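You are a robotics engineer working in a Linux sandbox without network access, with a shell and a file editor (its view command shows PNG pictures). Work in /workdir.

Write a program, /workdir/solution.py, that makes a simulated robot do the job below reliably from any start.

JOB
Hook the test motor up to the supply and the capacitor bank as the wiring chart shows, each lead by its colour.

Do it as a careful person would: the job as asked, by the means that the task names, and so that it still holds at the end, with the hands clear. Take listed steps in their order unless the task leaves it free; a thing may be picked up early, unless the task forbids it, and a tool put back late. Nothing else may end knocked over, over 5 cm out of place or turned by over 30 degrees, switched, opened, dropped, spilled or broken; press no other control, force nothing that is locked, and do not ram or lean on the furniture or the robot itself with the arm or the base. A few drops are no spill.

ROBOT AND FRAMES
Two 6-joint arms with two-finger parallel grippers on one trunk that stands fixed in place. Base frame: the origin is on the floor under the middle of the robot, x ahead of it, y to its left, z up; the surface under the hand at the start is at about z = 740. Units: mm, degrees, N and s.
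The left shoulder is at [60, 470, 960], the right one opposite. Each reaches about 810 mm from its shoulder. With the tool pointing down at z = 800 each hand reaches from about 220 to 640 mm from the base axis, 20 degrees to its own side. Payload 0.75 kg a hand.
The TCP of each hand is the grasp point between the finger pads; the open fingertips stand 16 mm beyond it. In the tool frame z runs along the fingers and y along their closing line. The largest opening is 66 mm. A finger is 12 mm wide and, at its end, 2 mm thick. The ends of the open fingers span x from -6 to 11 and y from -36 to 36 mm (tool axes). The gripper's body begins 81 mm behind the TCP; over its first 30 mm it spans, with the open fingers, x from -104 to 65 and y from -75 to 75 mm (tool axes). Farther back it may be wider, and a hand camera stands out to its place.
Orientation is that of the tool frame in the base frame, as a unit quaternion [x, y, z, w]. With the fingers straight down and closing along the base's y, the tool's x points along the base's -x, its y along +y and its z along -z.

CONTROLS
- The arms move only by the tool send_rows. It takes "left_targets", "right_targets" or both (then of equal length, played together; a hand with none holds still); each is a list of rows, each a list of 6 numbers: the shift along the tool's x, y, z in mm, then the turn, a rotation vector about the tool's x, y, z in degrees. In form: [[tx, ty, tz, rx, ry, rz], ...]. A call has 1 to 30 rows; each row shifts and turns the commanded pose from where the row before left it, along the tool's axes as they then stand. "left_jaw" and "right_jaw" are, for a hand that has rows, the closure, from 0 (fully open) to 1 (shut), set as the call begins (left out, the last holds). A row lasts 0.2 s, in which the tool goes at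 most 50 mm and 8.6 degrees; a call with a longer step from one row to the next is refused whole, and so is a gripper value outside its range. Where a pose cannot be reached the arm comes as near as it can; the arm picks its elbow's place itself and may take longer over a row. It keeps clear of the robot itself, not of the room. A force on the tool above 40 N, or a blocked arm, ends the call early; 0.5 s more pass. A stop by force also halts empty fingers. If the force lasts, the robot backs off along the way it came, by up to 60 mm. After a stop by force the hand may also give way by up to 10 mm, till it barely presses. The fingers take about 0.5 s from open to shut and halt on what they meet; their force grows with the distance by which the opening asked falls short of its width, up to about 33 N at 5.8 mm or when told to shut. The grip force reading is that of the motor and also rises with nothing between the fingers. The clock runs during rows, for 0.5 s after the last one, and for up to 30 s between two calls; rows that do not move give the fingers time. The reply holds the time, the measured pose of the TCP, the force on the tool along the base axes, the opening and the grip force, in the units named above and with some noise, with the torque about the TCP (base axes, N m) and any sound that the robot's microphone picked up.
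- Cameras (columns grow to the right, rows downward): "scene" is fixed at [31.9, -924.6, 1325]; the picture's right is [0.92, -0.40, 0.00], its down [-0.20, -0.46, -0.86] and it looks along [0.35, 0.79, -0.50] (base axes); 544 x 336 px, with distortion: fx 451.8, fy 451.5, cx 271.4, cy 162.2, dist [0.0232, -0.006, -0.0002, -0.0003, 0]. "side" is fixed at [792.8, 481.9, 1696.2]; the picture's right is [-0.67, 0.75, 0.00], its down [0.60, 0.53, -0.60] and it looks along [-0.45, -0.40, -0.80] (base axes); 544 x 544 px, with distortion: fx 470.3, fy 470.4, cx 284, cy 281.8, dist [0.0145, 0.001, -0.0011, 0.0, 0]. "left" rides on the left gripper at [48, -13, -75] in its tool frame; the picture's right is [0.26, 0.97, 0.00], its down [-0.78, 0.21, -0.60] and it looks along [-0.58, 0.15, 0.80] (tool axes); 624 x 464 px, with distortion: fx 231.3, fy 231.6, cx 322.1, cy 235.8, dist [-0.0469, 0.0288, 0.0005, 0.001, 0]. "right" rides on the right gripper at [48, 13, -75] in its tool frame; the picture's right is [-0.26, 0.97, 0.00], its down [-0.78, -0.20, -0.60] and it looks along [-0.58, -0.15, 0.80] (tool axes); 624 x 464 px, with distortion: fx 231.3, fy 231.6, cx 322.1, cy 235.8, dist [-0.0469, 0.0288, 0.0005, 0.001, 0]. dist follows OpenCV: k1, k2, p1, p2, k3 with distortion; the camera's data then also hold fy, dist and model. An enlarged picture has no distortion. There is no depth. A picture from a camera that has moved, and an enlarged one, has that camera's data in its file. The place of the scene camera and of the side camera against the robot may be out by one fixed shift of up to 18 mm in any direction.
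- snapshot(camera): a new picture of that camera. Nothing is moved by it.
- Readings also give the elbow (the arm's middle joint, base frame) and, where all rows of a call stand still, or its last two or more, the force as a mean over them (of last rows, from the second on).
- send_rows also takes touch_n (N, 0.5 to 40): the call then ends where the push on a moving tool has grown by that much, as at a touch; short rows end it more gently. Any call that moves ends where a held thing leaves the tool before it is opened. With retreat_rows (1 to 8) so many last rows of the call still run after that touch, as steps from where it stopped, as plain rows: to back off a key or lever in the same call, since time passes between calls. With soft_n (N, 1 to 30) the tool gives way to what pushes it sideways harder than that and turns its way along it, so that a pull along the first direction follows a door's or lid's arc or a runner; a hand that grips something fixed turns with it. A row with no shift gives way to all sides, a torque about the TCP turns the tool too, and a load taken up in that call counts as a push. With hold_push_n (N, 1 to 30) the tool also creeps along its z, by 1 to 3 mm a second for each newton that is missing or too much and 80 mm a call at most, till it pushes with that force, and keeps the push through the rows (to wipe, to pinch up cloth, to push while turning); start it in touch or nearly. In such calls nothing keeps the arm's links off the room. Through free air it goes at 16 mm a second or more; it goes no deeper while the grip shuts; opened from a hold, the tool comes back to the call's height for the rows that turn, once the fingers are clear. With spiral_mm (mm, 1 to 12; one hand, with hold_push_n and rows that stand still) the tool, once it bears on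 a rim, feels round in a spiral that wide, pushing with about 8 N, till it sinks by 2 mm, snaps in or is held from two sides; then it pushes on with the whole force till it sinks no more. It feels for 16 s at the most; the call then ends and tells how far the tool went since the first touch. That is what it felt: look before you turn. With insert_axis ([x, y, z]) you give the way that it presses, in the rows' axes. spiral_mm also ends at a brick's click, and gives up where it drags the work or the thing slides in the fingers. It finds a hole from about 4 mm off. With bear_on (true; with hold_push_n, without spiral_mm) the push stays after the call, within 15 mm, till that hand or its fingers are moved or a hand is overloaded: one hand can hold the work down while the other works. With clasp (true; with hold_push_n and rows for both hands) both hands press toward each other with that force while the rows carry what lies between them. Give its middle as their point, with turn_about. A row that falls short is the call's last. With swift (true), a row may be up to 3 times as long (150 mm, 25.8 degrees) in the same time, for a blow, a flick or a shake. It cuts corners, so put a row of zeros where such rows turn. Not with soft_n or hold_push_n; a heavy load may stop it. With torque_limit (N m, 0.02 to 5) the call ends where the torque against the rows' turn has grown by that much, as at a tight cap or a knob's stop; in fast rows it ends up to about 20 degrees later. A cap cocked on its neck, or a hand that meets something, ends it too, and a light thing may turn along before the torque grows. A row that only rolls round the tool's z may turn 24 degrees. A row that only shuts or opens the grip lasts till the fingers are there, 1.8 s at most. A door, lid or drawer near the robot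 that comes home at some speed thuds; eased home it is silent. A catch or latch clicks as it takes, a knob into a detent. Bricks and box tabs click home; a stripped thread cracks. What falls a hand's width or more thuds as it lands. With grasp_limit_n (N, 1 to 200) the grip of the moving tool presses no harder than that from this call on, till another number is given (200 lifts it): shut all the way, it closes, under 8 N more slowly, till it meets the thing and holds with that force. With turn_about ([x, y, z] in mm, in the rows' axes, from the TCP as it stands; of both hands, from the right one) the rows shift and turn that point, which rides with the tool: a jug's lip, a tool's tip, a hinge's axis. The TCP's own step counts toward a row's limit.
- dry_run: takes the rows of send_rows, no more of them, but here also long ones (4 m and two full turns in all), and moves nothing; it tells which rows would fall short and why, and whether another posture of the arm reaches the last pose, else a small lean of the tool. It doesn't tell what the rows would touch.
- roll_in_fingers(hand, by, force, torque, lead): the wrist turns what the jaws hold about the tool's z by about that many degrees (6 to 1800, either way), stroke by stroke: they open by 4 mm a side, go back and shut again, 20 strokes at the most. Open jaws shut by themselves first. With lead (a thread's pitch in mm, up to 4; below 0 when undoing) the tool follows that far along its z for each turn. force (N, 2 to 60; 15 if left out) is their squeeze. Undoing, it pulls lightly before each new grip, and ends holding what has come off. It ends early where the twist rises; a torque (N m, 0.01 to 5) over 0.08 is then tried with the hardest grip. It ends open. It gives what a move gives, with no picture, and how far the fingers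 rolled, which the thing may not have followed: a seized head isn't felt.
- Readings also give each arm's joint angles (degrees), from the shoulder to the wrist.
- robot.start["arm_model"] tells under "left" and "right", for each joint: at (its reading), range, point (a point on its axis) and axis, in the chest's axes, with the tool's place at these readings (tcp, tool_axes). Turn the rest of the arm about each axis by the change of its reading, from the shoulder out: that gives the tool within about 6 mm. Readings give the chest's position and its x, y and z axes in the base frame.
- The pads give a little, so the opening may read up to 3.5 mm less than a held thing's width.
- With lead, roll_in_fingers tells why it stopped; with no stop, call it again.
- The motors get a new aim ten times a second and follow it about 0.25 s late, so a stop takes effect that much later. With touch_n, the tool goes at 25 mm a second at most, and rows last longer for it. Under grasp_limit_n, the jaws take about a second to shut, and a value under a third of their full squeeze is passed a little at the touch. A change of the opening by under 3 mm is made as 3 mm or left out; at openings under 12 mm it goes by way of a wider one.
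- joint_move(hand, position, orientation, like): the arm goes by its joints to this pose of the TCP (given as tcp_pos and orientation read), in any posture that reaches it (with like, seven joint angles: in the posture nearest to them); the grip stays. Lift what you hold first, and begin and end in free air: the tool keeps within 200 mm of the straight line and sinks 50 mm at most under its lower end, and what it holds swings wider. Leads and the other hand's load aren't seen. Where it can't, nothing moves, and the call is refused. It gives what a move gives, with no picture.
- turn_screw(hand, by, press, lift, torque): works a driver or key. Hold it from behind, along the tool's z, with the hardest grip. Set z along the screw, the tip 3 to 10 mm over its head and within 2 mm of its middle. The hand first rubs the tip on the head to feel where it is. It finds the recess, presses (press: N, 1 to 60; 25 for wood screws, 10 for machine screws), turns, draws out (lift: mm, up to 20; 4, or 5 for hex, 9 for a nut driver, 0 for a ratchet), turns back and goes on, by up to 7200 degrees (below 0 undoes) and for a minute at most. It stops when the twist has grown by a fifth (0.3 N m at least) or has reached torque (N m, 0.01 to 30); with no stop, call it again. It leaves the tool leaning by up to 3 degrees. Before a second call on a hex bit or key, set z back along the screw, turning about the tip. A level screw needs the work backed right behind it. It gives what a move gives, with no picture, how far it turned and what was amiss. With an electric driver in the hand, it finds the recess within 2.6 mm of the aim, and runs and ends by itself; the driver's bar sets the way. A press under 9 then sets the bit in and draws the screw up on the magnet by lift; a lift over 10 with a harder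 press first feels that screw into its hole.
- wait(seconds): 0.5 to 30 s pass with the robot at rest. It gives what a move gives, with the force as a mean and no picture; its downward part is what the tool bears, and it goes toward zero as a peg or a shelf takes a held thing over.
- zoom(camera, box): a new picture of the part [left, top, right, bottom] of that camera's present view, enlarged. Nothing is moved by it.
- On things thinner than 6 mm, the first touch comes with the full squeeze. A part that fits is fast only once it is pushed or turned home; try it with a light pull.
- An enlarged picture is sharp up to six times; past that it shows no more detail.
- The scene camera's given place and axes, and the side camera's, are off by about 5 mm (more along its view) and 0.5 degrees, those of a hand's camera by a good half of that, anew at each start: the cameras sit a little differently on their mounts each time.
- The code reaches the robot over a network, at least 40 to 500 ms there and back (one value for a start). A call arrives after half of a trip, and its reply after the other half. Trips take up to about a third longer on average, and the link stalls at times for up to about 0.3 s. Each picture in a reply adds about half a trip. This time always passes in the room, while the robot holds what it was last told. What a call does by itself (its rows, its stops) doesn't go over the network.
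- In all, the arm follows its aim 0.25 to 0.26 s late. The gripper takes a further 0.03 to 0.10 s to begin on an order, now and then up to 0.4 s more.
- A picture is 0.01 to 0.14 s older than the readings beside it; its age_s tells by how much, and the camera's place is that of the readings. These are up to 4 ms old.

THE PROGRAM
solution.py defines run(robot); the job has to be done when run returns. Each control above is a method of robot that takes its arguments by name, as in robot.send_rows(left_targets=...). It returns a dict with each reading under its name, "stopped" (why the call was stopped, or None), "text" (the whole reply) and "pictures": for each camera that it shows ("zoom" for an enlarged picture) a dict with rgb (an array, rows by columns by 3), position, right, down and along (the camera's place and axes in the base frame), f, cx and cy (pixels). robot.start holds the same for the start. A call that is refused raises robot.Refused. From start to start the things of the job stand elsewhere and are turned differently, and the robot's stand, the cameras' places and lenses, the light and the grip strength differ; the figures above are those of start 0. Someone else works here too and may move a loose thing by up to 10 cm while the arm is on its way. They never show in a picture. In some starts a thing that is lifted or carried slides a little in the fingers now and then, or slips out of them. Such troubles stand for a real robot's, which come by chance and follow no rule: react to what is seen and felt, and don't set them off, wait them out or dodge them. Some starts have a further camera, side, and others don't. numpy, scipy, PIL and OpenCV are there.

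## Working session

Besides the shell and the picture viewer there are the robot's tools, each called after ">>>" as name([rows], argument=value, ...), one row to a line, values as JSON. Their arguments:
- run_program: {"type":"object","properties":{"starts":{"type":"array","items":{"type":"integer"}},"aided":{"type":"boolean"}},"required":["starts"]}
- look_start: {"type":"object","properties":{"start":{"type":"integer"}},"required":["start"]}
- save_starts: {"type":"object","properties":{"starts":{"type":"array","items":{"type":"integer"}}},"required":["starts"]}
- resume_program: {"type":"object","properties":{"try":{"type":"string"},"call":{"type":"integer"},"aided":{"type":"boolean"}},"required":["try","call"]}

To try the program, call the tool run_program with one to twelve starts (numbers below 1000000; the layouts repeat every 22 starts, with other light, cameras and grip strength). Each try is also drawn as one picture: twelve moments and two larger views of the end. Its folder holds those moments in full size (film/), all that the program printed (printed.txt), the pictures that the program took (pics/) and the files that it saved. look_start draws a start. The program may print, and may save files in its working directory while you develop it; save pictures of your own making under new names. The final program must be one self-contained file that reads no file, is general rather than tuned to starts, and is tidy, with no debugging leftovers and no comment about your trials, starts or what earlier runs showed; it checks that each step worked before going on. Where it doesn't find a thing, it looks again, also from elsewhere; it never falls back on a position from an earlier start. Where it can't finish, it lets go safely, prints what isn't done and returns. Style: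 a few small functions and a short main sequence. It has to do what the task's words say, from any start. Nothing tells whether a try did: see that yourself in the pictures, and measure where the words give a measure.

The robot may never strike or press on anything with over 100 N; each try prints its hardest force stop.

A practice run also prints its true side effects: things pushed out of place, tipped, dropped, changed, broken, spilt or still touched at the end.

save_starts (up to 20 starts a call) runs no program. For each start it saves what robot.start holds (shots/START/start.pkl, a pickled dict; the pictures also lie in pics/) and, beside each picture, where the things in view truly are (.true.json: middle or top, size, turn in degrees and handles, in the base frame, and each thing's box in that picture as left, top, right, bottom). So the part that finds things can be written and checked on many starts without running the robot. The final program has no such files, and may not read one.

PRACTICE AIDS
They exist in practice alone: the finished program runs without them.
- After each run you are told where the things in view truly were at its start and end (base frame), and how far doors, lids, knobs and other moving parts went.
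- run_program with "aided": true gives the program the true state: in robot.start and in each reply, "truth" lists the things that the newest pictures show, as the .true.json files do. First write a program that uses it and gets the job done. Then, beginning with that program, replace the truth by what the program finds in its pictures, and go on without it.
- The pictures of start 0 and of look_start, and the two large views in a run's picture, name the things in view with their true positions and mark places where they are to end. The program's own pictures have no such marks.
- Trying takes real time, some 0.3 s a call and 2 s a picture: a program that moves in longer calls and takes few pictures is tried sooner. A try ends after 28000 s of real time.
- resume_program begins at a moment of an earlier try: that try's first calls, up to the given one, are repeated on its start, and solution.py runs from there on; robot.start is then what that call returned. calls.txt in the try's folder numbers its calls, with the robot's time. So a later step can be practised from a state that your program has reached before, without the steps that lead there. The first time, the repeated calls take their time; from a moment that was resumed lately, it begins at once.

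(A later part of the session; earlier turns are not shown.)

```bash
cd /workdir; cp -r src src_028; cat brief.sh; for s in 111 120 122 126; do echo "== $s"; ./brief.sh 028_$s; done
```

```text
#!/bin/bash
grep -v "^  over\|^  enter\|^  press\|^  unload\|^  aim\|^  down\|^  sight\|^    lying\|^  \.\.\|^  carry\|^  held\|^    hanging\|^  felt\|^  gap\|^  pull\|^  hover [0-9]* \[" /workdir/runs/${1/_/_start}/log.txt | sed 's/array//g; s/  */ /g; s/\[ /[/g; s/\. /  /g; s/\.,/,/g; s/\.\]/]/g; s/CHECKPOINT/CP/; s/(the readings.*//; s/the force on the tool passed its limit/force/' | cut -c1-150
== 111
panel [398  -44  788  0  0  0]
[401.3 -51  787.3 0  0  0.5] [0.5 0  -0.2 0  -0.5 2.3 1.6 -2.1 1.3 -0  0.1 0  ] [0.1 0.1 0.1 -1.2 -0.4 -0.9 0.2 2.4 2.9 -0  0.3 0.2]
['black', 'blue', 'red', 'yellow', 'green', 'white']
CP black call 43 clock 103.7 view 19
 plugs [(([218, -382, -41]), 27, 0, np.float32(0.0)), (([196, -342, -41]), 29, 0, np.float32(0.0))]
 plan 0.0 right (35, 0, 0) [-2.4 42.7 94  56.7 20.5 102  ]
CP black call 70 clock 145.5 view 31
 awkward 0 1.66 0.04 [85.9 11.9 75.3 -122.8 85  -90.4]
 catch [0  2  0] [-2.2 0.1 2.7] [0.4 -0.1 1  0.1 -0.2 -0.1] [59.2 22.2 99.6 56.4 27  -77.4]
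 hang 460.56 [-8.1 3.2 -4.5]
CP black call 101 clock 216.2 view 37
 upstream [1.9 1.6 -0  ]
 !! stopped send_rows it sank and bears again, or is held from two sides; the com press_home
 seated Z1 True
CP black call 123 clock 259.6 view 41
 upstream [1.3 -1.4 0  ]
 !! stopped send_rows it sank and bears again, or is held from two sides; the com press_home
 seated COM True
CP blue call 151 clock 303.7 view 45
 plugs [(([137, 421, -41]), 2, 0, np.float32(0.01)), (([141, 463, -41]), 3, 4, np.float32(0.0))]
 plan -3.43 left (35, 0, 12) [15.2 33.8 115.5 -91.1 20.9 -81.6]
CP blue call 174 clock 335.5 view 52
 awkward 0 3.41 2.12 [86.1 13.4 72.4 -121.4 85.9 -95.3]
 catch [0.3 -0  -0  ] [3.1 -4  -2.1] [0.5 -0.5 0.8 -0.1 -0.1 0.2] [58.3 22.8 98.3 61.6 27.4 -78.6]
 hang 453.93 [4.8 0.7 0.7]
CP blue call 203 clock 395.5 view 58
 upstream [0.8 -1.9 0  ]
 !! stopped send_rows it sank and bears again, or is held from two sides; the com press_home
 seated U2 True
CP blue call 223 clock 439.3 view 62
 upstream [1.2 1.7 -0  ]
 !! stopped send_rows it sank and bears again, or is held from two sides; the com press_home
 seated N True
CP red call 253 clock 491.8 view 66
 plugs [(([37, 247, -41]), 8, -1, np.float32(0.16))]
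 plugs []
 plugs [(([31, 293, -41]), 9, 5, np.float32(0.0))]
 plan -4.14 left (35, 0, -12) [40.9 29.3 126.8 -110.6 21.5 -21.7]
CP red call 285 clock 542.4 view 79
 awkward 0 4.68 3.3 [85.3 11.8 75.5 -124.8 85.3 -91.8]
 catch [0.1 0  -0  ] [3  -1.2 -2.1] [0.8 -0  0.5 0.1 0.2 -0.1] [58.4 23  96.6 58.3 28.1 -75.2]
 hang 454.11 [5.3 4.6 5.9]
CP red call 315 clock 603.4 view 85
 upstream [0.8 -1.9 0  ]
 !! stopped send_rows it sank and bears again, or is held from two sides; the com press_home
 seated U1 True
CP red call 335 clock 640.9 view 89
 upstream [1.6 1.4 -0  ]
 !! stopped send_rows it sank and bears again, or is held from two sides; the com press_home
 seated 230 V True
CP yellow call 363 clock 684.9 view 93
 plugs [(([32, -426, -41]), 1, 0, np.float32(0.01)), (([32, -382, -41]), 1, 1, np.float32(0.01))]
 plan -2.67 right (35, 8, 0) [-6.1 24  140.4 155.5 21  12.4]
CP yellow call 390 clock 721.4 view 105
 awkward 0 1.62 0.9 [85.8 12.1 75  -123.6 84.9 -88.8]
 catch [0  0  0] [-1.8 -1.1 2.2] [0.5 0  1.1 -0.2 -0  -0.1] [58.8 20.5 101.8 61.3 26.3 -82.2]
 hang 455.83 [-8.2 7  3.2]
CP yellow call 421 clock 793.6 view 111
 upstream [1.8 1.7 -0  ]
 !! stopped send_rows it sank and bears again, or is held from two sides; the com press_home
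 seated Z2 True
CP yellow call 441 clock 830.1 view 115
 upstream [1.1 -1.4 0  ]
 !! stopped send_rows it sank and bears again, or is held from two sides; the com press_home
 seated 20 uF True
CP green call 468 clock 877.8 view 119
 plugs [(([146, 302, -41]), -26, -6, np.float32(0.01)), (([159, 344, -41]), -19, -6, np.float32(0.0))]
 plan -6.64 left (35, 0, -12) [18.1 38  105.7 81.3 14.8 97.4]
CP green call 490 clock 913.4 view 126
 awkward 0 4.35 3.07 [85.3 11.6 75.7 -124.2 84.3 -93.2]
 catch [0.1 -0  6.3] [2.3 -5.1 2.9] [0.2 -0.7 0.2 0  0.2 -0.1] [60.5 22.4 98  55.2 21.7 -67  ]
 hang 455.36 [6.7 7.6 3.3]
CP green call 520 clock 981.9 view 132
 upstream [0.7 -1.8 0  ]
 !! stopped send_rows it sank and bears again, or is held from two sides; the com press_home
 seated PE True
CP green call 540 clock 1016.3 view 136
 upstream [1.1 1.7 -0  ]
 !! stopped send_rows it sank and bears again, or is held from two sides; the com press_home
 seated EARTH True
CP white call 568 clock 1067.3 view 140
 plugs []
 plugs [(([94, -324, -41]), -3, -4, np.float32(0.0)), (([98, -279, -41]), 176, -1, np.float32(0.0))]
 plan -5.07 right (35, 0, 0) [18.1 29.7 124.4 -119.8 14.6 -39.4]
CP white call 589 clock 1102.3 view 147
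 awkward 0 0.79 0.28 [85.4 12.3 74.8 -123.6 84.4 -90.1]
 catch [0  0  0] [-1.2 -0.1 0.9] [-0.6 -0.1 0.4 0.1 -0.1 0.1] [58.6 20  104  64.8 26  -86.3]
 hang 459.58 [-12  14.7 -2.3]
CP white call 619 clock 1164.2 view 153
 upstream [0.9 -1.9 0  ]
 !! stopped send_rows it sank and bears again, or is held from two sides; the com press_home
 seated TH True
CP white call 641 clock 1205.1 view 157
 upstream [1.8 1.1 -0  ]
 upstream [0.7 0.5 -0  ]
 !! stopped send_rows it sank and bears again, or is held from two sides; the com press_home
 seated TEMP True
 inspect 166 {'U1': 0.49, 'U2': 0.36, 'Z1': 0.29, 'TH': 0.31, 'PE': 0.43, 'Z2': 0.38}
 inspect 168 {'COM': 0.42, '12 uF': 1.0, '16 uF': 1.0, '20 uF': 0.42, '25 uF': 1.0, '30 uF': 1.0}
== 120
panel [406  28  788  0  0  0]
[406.7 -3.8 786.6 0  0  -0.5] [-0.4 0  0.2 2.3 -2.7 0.2 0.3 -2.7 4.6 -0.1 -0  -0  ] [0  0.2 0.1 -1.4 -1  2.1 2.1 -0.8 -1.2 -0.6 0  0  ]
['red', 'black', 'blue', 'white', 'yellow', 'green']
CP red call 43 clock 100.0 view 19
 plugs [(([219, 305, -41]), -31, 1, np.float32(0.0)), (([196, 266, -41]), -31, 4, np.float32(0.0))]
 plan 0.0 left (35, 0, 0) [13.4 45.9 87.4 37  19.1 126.7]
CP red call 68 clock 136.1 view 28
 awkward 0 4.96 3.0 [85.6 11.2 75.9 -129.2 87.2 -90.2]
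 catch [-0  0.1 -2.1] [2.2 0.1 -3  ] [0.1 0.6 -0.4 -0.2 0.3 -0.3] [58.2 22.7 95.7 57.4 31.4 -78.4]
 hang 454.24 [-4.3 4.7 11.7]
CP red call 99 clock 205.9 view 34
 upstream [1.4 -1.9 0  ]
 !! stopped send_rows it sank and bears again, or is held from two sides; the com press_home
 seated U1 True
CP red call 122 clock 246.7 view 38
 upstream [1.4 1.5 0  ]
 seated 230 V True
CP black call 150 clock 301.9 view 42
 plugs []
 plugs []
 plugs []
 plugs [(([97, -493, -41]), 21, -2, np.float32(0.0)), (([115, -534, -41]), 23, 0, np.float32(0.0))]
 plan 0.0 right (35, 0, 0) [-18.9 32.7 117.1 85.7 23.7 57.8]
CP black call 209 clock 373.9 view 76
 awkward 0 2.96 2.08 [84.7 12.3 74.6 -123  84.7 -93.1]
 catch [0  0  1.5] [-2.5 -1.3 3  ] [-0.6 0.2 0.2 -0.1 -0.1 0  ] [58  22.8 98.4 58.7 31.4 -81.6]
 hang 456.68 [-0.9 2.7 2.2]
CP black call 240 clock 441.3 view 82
 upstream [1.7 1.8 0  ]
 !! stopped send_rows it sank and bears again, or is held from two sides; the com press_home
 seated Z1 True
CP black call 262 clock 477.5 view 86
 upstream [1.3 -1.6 0  ]
 !! stopped send_rows it sank and bears again, or is held from two sides; the com press_home
 seated COM True
CP blue call 291 clock 520.3 view 90
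 plugs [(([130, 489, -41]), -28, -2, np.float32(0.02))]
 plan 0.0 left (35, 0, 0) [-10.7 34.5 113.2 78.5 24.3 66  ]
CP blue call 311 clock 550.0 view 96
 awkward 0 5.96 3.0 [84.6 13  74.6 -127.3 86.7 -89.9]
 catch [0.3 -1.3 2.5] [2.6 -6.2 2.8] [0.4 0.8 -0.3 -0.4 -0.1 -0.1] [58  23.5 97.3 63.9 26.6 -82.3]
 hang 452.41 [8.9 4.8 2.2]
CP blue call 341 clock 615.6 view 102
 upstream [1.3 -1.9 0  ]
 seated U2 True
CP blue call 362 clock 664.7 view 106
 upstream [1  1.7 0  ]
 !! stopped send_rows it sank and bears again, or is held from two sides; the com press_home
 seated N True
CP white call 393 clock 710.5 view 110
 plugs []
 plugs [(([80, -292, -41]), -21, 4, np.float32(0.0)), (([97, -251, -41]), -23, 0, np.float32(0.01))]
 plan -18.0 right (15, 0, 0) [27.7 34.3 103.8 -19.4 34.5 -116.3]
CP white call 430 clock 773.8 view 125
 awkward 0 8.99 3.0 [89.4 14.4 59.1 -103  86.1 -107.8]
 catch [0  2  0] [-1.6 8.6 2.1] [0.8 -0.5 0.6 0  0.1 -0  ] [60.2 21.3 99.7 52.6 29.4 -73.6]
 hang 458.59 [-15.7 5.8 -0  ]
CP white call 460 clock 832.3 view 130
 awkward 0 8.74 9.59 [85.6 12.2 72.8 -124.4 86.6 -91.2]
 catch [8.6 2.1 -0.6] [2.6 8.8 -2.7] [-0  0.1 0.6 0.1 0.2 -0.1] [61.5 17.9 103.3 51.8 21.1 -77.3]
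 hang 451.26 [-13.5 -13.6 8  ]
CP white call 491 clock 892.8 view 136
 upstream [1.1 -1.9 0  ]
 !! stopped send_rows it sank and bears again, or is held from two sides; the com press_home
 seated TH True
CP white call 515 clock 937.6 view 140
 upstream [1.1 1.4 0  ]
 !! stopped send_rows it sank and bears again, or is held from two sides; the com press_home
 seated TEMP True
CP yellow call 542 clock 977.0 view 144
 plugs [(([197, -348, -41]), 19, -2, np.float32(0.0)), (([212, -390, -41]), 19, -1, np.float32(0.0))]
 plan -3.11 right (35, 8, 0) [2.4 41.8 96.1 58.1 17.6 101.8]
CP yellow call 570 clock 1010.9 view 156
 awkward 0 3.19 2.42 [84.8 12.4 75.8 -125.1 86.2 -90.6]
 catch [0  0  0.3] [-2.5 -1.7 3  ] [0.3 -0.6 0.6 -0.1 0  0.3] [58.7 21.7 99.4 57.8 30.1 -79.8]
 hang 452.64 [-4.3 4.4 5.3]
CP yellow call 601 clock 1078.5 view 162
 upstream [1.3 1.9 0  ]
 !! stopped send_rows it sank and bears again, or is held from two sides; the com press_home
 seated Z2 True
CP yellow call 623 clock 1121.9 view 166
 upstream [1.1 -1.6 0  ]
 !! stopped send_rows it sank and bears again, or is held from two sides; the com press_home
 seated 20 uF True
CP green call 654 clock 1175.7 view 170
 plugs [(([112, 209, -41]), 3, -3, np.float32(0.01)), (([109, 254, -41]), 5, 1, np.float32(0.02))]
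 plan -18.0 left (15, 0, 0) [29.8 39.9 92.3 -16.7 38.7 -134.9]
CP green call 675 clock 1202.1 view 176
 awkward 0 10.61 3.0 [89.7 14.9 58.4 -106.6 87.7 -106.2]
 awkward 90 5.53 3.0 [41.4 -10.1 89.4 -81.7 -45.4 -89.2]
 catch [-0  2  -0] [1.6 15.6 0.1] [-0.6 0.4 0.6 0.1 0  0.3] [60  21.7 97.3 53.4 28.5 -71.9]
 hang 452.87 [-11.7 2.7 6.9]
 setback it found no way there; nothing moved
CP green call 710 clock 1263.7 view 182
 awkward 0 5.62 7.24 [83.3 18.7 65.2 -129.2 81.8 -91.9]
 catch [-6.9 2  -0.1] [-3  6.4 -0.4] [0.7 -0.6 0.2 0  0  -0.3] [60.8 11.9 110.5 52.3 23.6 -78.2]
 hang 456.06 [-24.8 15  -1.5]
CP green call 741 clock 1325.8 view 188
 upstream [1  -1.9 -0  ]
 !! stopped send_rows it sank and bears again, or is held from two sides; the com press_home
 seated PE True
CP green call 764 clock 1371.3 view 192
 upstream [0.8 1.6 0  ]
 seated EARTH True
 inspect 196 {'115 V': 0.95, '230 V': 0.35, 'N': 0.47, 'AUX': 1.0, 'TEMP': 0.25, 'EARTH': 0.34}
 inspect 198 {'U1': 0.39, 'U2': 0.35, 'Z1': 0.54, 'TH': 0.28, 'PE': 0.52, 'Z2': 0.4}
 inspect 200 {'COM': 0.56, '12 uF': 1.0, '20 uF': 0.32, '25 uF': 1.0, '30 uF': 1.0}
== 122
panel [450  48  788  0  0  -5]
[453.5 49.8 789.1 0  0  0.1] [-0.3 0  -0.4 0.7 -0.2 1.5 1.7 -0.7 3.1 -0.1 0.1 0.1] [-1  -0.3 0.1 2.4 -0.8 2.6 2.4 0.7 8.6 0.1 0.2 0.1]
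['red', 'blue', 'black', 'white', 'green', 'yellow']
CP red call 39 clock 101.8 view 17
 plugs [(([46, 387, -41]), -15, -2, np.float32(0.01)), (([36, 344, -41]), -17, -2, np.float32(0.01))]
 plan -3.43 left (35, 0, -12) [-5.7 29.7 125  101.7 22.2 63.7]
CP red call 63 clock 140.8 view 24
 awkward 0 4.39 3.13 [78.2 13.8 73.3 -126.4 77.8 -87.1]
 catch [-0  0  -9.8] [3.1 -0.9 -3  ] [-1  -0.5 0.5 -0.2 -0.1 0.1] [49.3 30.4 84.4 53.6 46.4 -88.1]
 hang 452.98 [15.2 -12.2 5.5]
CP red call 95 clock 216.2 view 30
 upstream [2.5 -1  0  ]
 !! stopped send_rows it sank and bears again, or is held from two sides; the com press_home
 seated U1 True
CP red call 117 clock 258.6 view 34
 upstream [1.6 1.3 -0  ]
 !! stopped send_rows it sank and bears again, or is held from two sides; the com press_home
 seated 230 V True
CP blue call 141 clock 308.4 view 38
 plugs [(([73, 489, -41]), 66, -2, np.float32(0.0)), (([40, 504, -41]), 81, -3, np.float32(0.0))]
 plan 0.0 left (35, 0, 0) [6.4 38.3 104  -56.8 41.4 -64.5]
CP blue call 162 clock 338.6 view 45
 awkward 0 6.01 3.0 [78.5 13.6 73.7 -125.7 78.4 -88.1]
 catch [-0  0  8] [0.2 -3.5 3  ] [-0.8 0.6 -0.7 0.2 -0.2 -0.2] [58  26.7 91.6 49  24.6 -68.6]
 hang 453.58 [-4.8 13.8 2.4]
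CP blue call 191 clock 403.2 view 51
 upstream [2.1 -1.5 0  ]
 !! stopped send_rows it sank and bears again, or is held from two sides; the com press_home
 seated U2 True
CP blue call 213 clock 449.2 view 55
 upstream [1.2 1.6 -0  ]
 !! stopped send_rows it sank and bears again, or is held from two sides; the com press_home
 seated N True
CP black call 242 clock 499.1 view 59
 plugs [(([200, -402, -41]), -24, 1, np.float32(0.0))]
 plan 0.0 right (35, 0, 0) [20.3 51.1 76.2 -46.9 34.8 -105.9]
 hover 68 None
 setback the plug is not where it was
CP black call 264 clock 531.5 view 69
 plugs []
 plugs []
 plugs []
 plugs []
 plugs [(([-44, -500, -41]), 25, 0, np.float32(0.0)), (([-25, -542, -41]), 23, -4, np.float32(0.0))]
 plan -6.93 right (28, 0, 12) [-17.7 25.5 129.9 68.6 29.2 73.5]
CP black call 329 clock 632.8 view 103
 awkward 0 3.0 2.26 [81.7 23.3 50.3 -117  76.1 -105  ]
 catch [-0  0  1] [-2.4 -0.5 3  ] [0.3 0.1 -0.5 -0  0.1 -0.1] [50.9 21.8 96.3 56.4 35.7 -82.2]
 hang 458.17 [-0.2 -0.4 -1.3]
CP black call 359 clock 705.0 view 109
 upstream [1.2 1.9 -0  ]
 !! stopped send_rows it sank and bears again, or is held from two sides; the com press_home
 seated Z1 True
CP black call 381 clock 749.7 view 113
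 upstream [1.3 -1.7 0  ]
 upstream [0.5 -0.7 0  ]
 seated COM True
CP white call 423 clock 846.4 view 121
 plugs []
 plugs [(([62, -282, -41]), 6, -3, np.float32(0.0)), (([65, -239, -41]), 11, -6, np.float32(0.0))]
 plan -9.34 right (35, 0, 0) [35.1 36.9 107.5 -78.2 17  -83.6]
CP white call 454 clock 898.6 view 134
 awkward 0 2.69 0.75 [79.9 14.2 71.8 -126.5 79.1 -91.5]
 catch [0  0.1 1  ] [-2.6 0.1 3  ] [-1  0.5 -0.2 0.2 -0  0  ] [53.2 26.4 91.6 55.9 34.2 -80.3]
 hang 458.16 [-3.6 3.9 3.1]
CP white call 483 clock 960.7 view 140
 upstream [1.9 -1.6 0  ]
 !! stopped send_rows it sank and bears again, or is held from two sides; the com press_home
 seated TH True
CP white call 504 clock 1003.0 view 144
 upstream [1.5 1.3 -0  ]
 seated TEMP True
CP green call 537 clock 1072.1 view 148
 plugs [(([167, 278, -41]), 10, -2, np.float32(0.01)), (([159, 322, -41]), 11, -1, np.float32(0.01))]
 plan 0.0 left (35, 0, 0) [16  41.8 96.3 -56.9 18  -104.6]
CP green call 557 clock 1101.9 view 155
 awkward 0 3.66 2.75 [79.1 14.2 71.6 -125.1 79  -88.2]
 catch [0  0  0] [3  -1.3 -1.9] [-0.4 0.3 0.8 -0.1 -0.1 -0  ] [54.1 27.3 90.1 53.8 34  -80.1]
 hang 458.05 [-0.2 0.5 3.2]
CP green call 587 clock 1166.3 view 161
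 upstream [1.9 -1.5 0  ]
 !! stopped send_rows it sank and bears again, or is held from two sides; the com press_home
 seated PE True
CP green call 609 clock 1209.1 view 165
 upstream [1.1 1.6 0  ]
 !! stopped send_rows it sank and bears again, or is held from two sides; the com press_home
 seated EARTH True
CP yellow call 638 clock 1266.7 view 169
 plugs [(([88, -395, -41]), -17, 0, np.float32(0.01)), (([102, -351, -41]), -15, -1, np.float32(0.05))]
 plan 0.0 right (35, 0, 0) [24.9 36.4 108.6 -75.1 23.9 -76  ]
CP yellow call 666 clock 1308.4 view 181
 awkward 0 1.75 1.3 [80.4 14.8 71.1 -125.3 80.1 -90.5]
 catch [0  0  0] [-1.8 -1.1 1.4] [-1.1 0  0.1 0.2 -0.2 -0  ] [53.6 24.4 94.9 57.8 32.5 -81.6]
 hang 452.89 [-11.1 10.6 5  ]
CP yellow call 696 clock 1372.2 view 187
 upstream [1.1 1.9 -0  ]
 !! stopped send_rows it sank and bears again, or is held from two sides; the com press_home
 seated Z2 True
CP yellow call 717 clock 1417.1 view 191
 upstream [1.2 -1.7 0  ]
 !! stopped send_rows it sank and bears again, or is held from two sides; the com press_home
 seated 20 uF True
 inspect 195 {'115 V': 0.38, '230 V': 0.42, 'N': 0.54, 'AUX': 1.0, 'TEMP': 0.22, 'EARTH': 0.31}
 inspect 197 {'U1': 0.29, 'U2': 0.3, 'Z1': 0.45, 'TH': 0.28, 'PE': 0.42, 'Z2': 0.4}
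 inspect 199 {'COM': 0.49, '12 uF': 0.9, '20 uF': 0.47, '25 uF': 1.0, '30 uF': 1.0}
== 126
panel [418  -36  788  0  0  5]
[401.3 -52.7 787.6 0  0  -0.5] [-0.7 -0.2 -0.1 2.8 -0.4 -3.1 0.4 -1  5.2 -0.2 0.1 0.1] [-2  -0.3 0.4 2.9 1.8 1.7 -0.4 1.3 0.3 0.1 -0  -0  ]
['black', 'blue', 'red', 'yellow', 'green', 'white']
CP black call 43 clock 99.4 view 19
 plugs [(([186, -437, -41]), -28, 1, np.float32(0.0)), (([164, -477, -41]), -29, 1, np.float32(0.0))]
 plan -0.17 right (35, 0, 0) [7.1 38.6 103.9 -72.3 17.8 -85.1]
CP black call 72 clock 137.9 view 31
 awkward 0 8.3 3.0 [87.8 13.3 73.6 -127.2 82.7 -92  ]
 catch [-0.1 2  -7.8] [-2.5 9.9 -3.1] [0.3 -0.8 -0.3 0  -0.1 0.2] [64.3 23.2 96.4 39.7 20.4 -50.9]
 hang 454.78 [-7.2 -18.7 2.4]
CP black call 101 clock 195.4 view 37
 upstream [1.8 1.6 0  ]
 !! stopped send_rows it sank and bears again, or is held from two sides; the com press_home
 seated Z1 True
CP black call 122 clock 236.2 view 41
 upstream [1.3 -1.5 0  ]
 !! stopped send_rows it sank and bears again, or is held from two sides; the com press_home
 seated COM True
CP blue call 151 clock 280.4 view 45
 plugs [(([146, 437, -41]), -11, 1, np.float32(0.01)), (([144, 394, -41]), -7, 0, np.float32(0.09))]
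 plan -7.34 left (35, 0, -12) [5  34.6 113.7 98.1 14.1 83.6]
CP blue call 173 clock 313.8 view 52
 awkward 0 6.11 3.0 [86.3 13.1 73.5 -127.3 85.6 -87.7]
 catch [0  -0.5 -2.7] [3.4 -5.8 -3.2] [1.1 0.9 1.2 -0.2 0.1 0.3] [59.3 23.5 97.2 58.2 28.5 -83.6]
 hang 458.02 [3.7 -1.5 1.9]
CP blue call 206 clock 383.9 view 58
 upstream [0.6 -1.8 0  ]
 !! stopped send_rows it sank and bears again, or is held from two sides; the com press_home
 seated U2 True
CP blue call 226 clock 425.8 view 62
 upstream [1.3 1.7 0  ]
 !! stopped send_rows it sank and bears again, or is held from two sides; the com press_home
 seated N True
CP red call 256 clock 481.4 view 66
 plugs [(([186, 341, -41]), -39, 0, np.float32(0.0)), (([158, 307, -41]), -36, -1, np.float32(0.01))]
 plan -0.3 left (35, 0, 0) [14.2 42.3 95.8 53.2 17.7 107.1]
CP red call 278 clock 512.7 view 74
 awkward 0 6.21 3.0 [86.1 12.2 75.9 -128.7 85.3 -86.5]
 catch [0  -0.2 -6.6] [2.7 -5.7 -3.1] [0.5 -0.4 0.9 0.4 -0  0.1] [58.9 24.7 96.6 59.3 30.9 -87.8]
 hang 463.09 [-2.3 -0.8 -5.1]
CP red call 309 clock 580.3 view 80
 upstream [0.8 -1.9 0  ]
 !! stopped send_rows it sank and bears again, or is held from two sides; the com press_home
 seated U1 True
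CP red call 331 clock 620.2 view 84
 upstream [1.6 1.4 0  ]
 !! stopped send_rows it sank and bears again, or is held from two sides; the com press_home
 seated 230 V True
CP yellow call 360 clock 674.2 view 88
 plugs [(([79, -410, -41]), 8, -2, np.float32(0.01)), (([61, -369, -41]), 6, 0, np.float32(0.01))]
 plan -3.43 right (35, 0, 12) [-6.6 27.9 130.6 115.7 19.8 51.1]
CP yellow call 388 clock 708.4 view 100
 awkward 0 3.23 3.6 [88.2 12.4 74.6 -127  82.6 -91.6]
 catch [-3  0  1.4] [-3.1 -2  3.1] [-0.1 0.1 0.3 -0.1 -0  -0.2] [58.9 20.4 101.5 57.8 26.5 -79.7]
 hang 451.29 [1  11.5 5.5]
CP yellow call 419 clock 775.9 view 106
 upstream [1.8 1.7 0  ]
 !! stopped send_rows it sank and bears again, or is held from two sides; the com press_home
 seated Z2 True
CP yellow call 440 clock 812.6 view 110
 upstream [1  -1.4 0  ]
 !! stopped send_rows it sank and bears again, or is held from two sides; the com press_home
 seated 20 uF True
CP green call 468 clock 853.7 view 114
 plugs [(([84, 313, -41]), -20, -3, np.float32(0.01)), (([99, 356, -41]), -19, -3, np.float32(0.02))]
 plan -3.43 left (35, 0, 12) [34.6 33  117.6 -102.4 18.4 -71.8]
CP green call 489 clock 880.9 view 121
 awkward 0 6.0 3.0 [86.6 12.4 75  -127.2 85.5 -87.1]
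 catch [-0  0  5.2] [1.8 -3.1 2.9] [-0.6 -0.4 0  0  -0.2 0.1] [63.2 22.6 98.9 54.3 19.2 -72.8]
 hang 458.98 [-3.1 8.3 0.8]
CP green call 518 clock 937.8 view 127
 upstream [0.6 -1.8 0  ]
 !! stopped send_rows it sank and bears again, or is held from two sides; the com press_home
 seated PE True
CP green call 538 clock 970.2 view 131
 upstream [1.1 1.7 0  ]
 seated EARTH True
CP white call 564 clock 1022.8 view 135
 plugs []
 plugs []
 plugs []
 plugs [(([62, -273, -41]), 66, -4, np.float32(0.02)), (([80, -283, -41]), 60, -4, np.float32(0.09))]
 plan 0.0 right (35, 0, 0) [7  32  119.4 71  29.6 51.4]
CP white call 601 clock 1083.1 view 149
 awkward 0 2.74 0.75 [88.5 12.5 74.4 -128.1 82.8 -92  ]
 catch [0  0  -7.8] [-2.6 -0.8 -3  ] [-0.3 -0.6 0.2 0.2 0  0.1] [62.6 21.3 100.9 52.5 19.2 -64.4]
 hang 457.37 [-5  -3.8 1.9]
CP white call 631 clock 1147.3 view 155
 awkward 0 16.07 3.22 [83.1 13.2 78.7 -136.7 86.7 -80.2]
 awkward 90 3.47 6.65 [50  -4  100.9 -34.5 -60.9 -129.5]
 catch [-15.8 1.6 -2.6] [-3  -0.2 -3.1] [0.1 -0.1 0.8 -0.1 -0.1 -0  ] [57.5 28.7 89.5 57.3 41.4 -71  ]
 hang 455.48 [-7.4 9.7 -1.6]
CP white call 671 clock 1226.9 view 163
 upstream [0.7 -1.9 0  ]
 !! stopped send_rows it sank and bears again, or is held from two sides; the com press_home
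 seated TH True
CP white call 693 clock 1271.8 view 167
 sweep [1  12.3 -1  ] [2.2 -5.7 -4.3]
 sweep [-9.3 11.7 -1.7] [-2.6 4.5 2  ]
 sweep [-14.1 0.6 -0.5] [-1.4 5.4 2.2]
 sweep [-10.5 -9.9 -0.8] [-1.7 5.4 1.7]
 sweep [-0.7 -15.1 0  ] [3.4 -5.1 -3.9]
 sweep [10.4 -9.2 -0.1] [2.3 -5.6 -4.3]
 sweep [15.1 -1.1 -1  ] [1.8 -5.9 -4.4]
 sweep [9.2 9.8 -1.8] [1.9 -6  -4.7]
 sweep [0.7 14.9 -1.8] [-2.8 4.1 2.1]
 sweep [-0.1 7.9 -10.7] [0.7 -0.5 -4.3]
 sweep [0.6 11.8 -0.2] [1.9 -6  -3.3]
 sweep [-10.2 11.9 -0.2] [-2.9 5.5 3.2]
 sweep [-16.3 2.5 -0.5] [-2.3 6.3 4.1]
 sweep [-10.7 -9.6 -0.2] [-1  6  3.6]
 sweep [0.8 -16.8 -0.4] [3.3 -5.2 -2.4]
 sweep [9.9 -11.3 -0.3] [3.3 -5.8 -1.9]
 sweep [15.5 -1.9 -0.4] [1.5 -6.2 -3.1]
 sweep [11.7 9.8 -0.1] [1.3 -6.1 -2.3]
 sweep [0.2 16.1 -0.2] [-4.1 5.2 5.4]
 sweep [-1.2 10.8 -7.8] [0.3 0.3 -4.6]
 upstream [1.5 1.4 0  ]
 !! stopped send_rows it sank and bears again, or is held from two sides; the com press_home
 seated TEMP True
 inspect 176 {'U1': 0.42, 'U2': 0.4, 'Z1': 0.26, 'TH': 0.14, 'PE': 0.35, 'Z2': 0.33}
 inspect 178 {'COM': 0.49, '12 uF': 1.0, '20 uF': 0.38, '25 uF': 1.0, '30 uF': 1.0}
```

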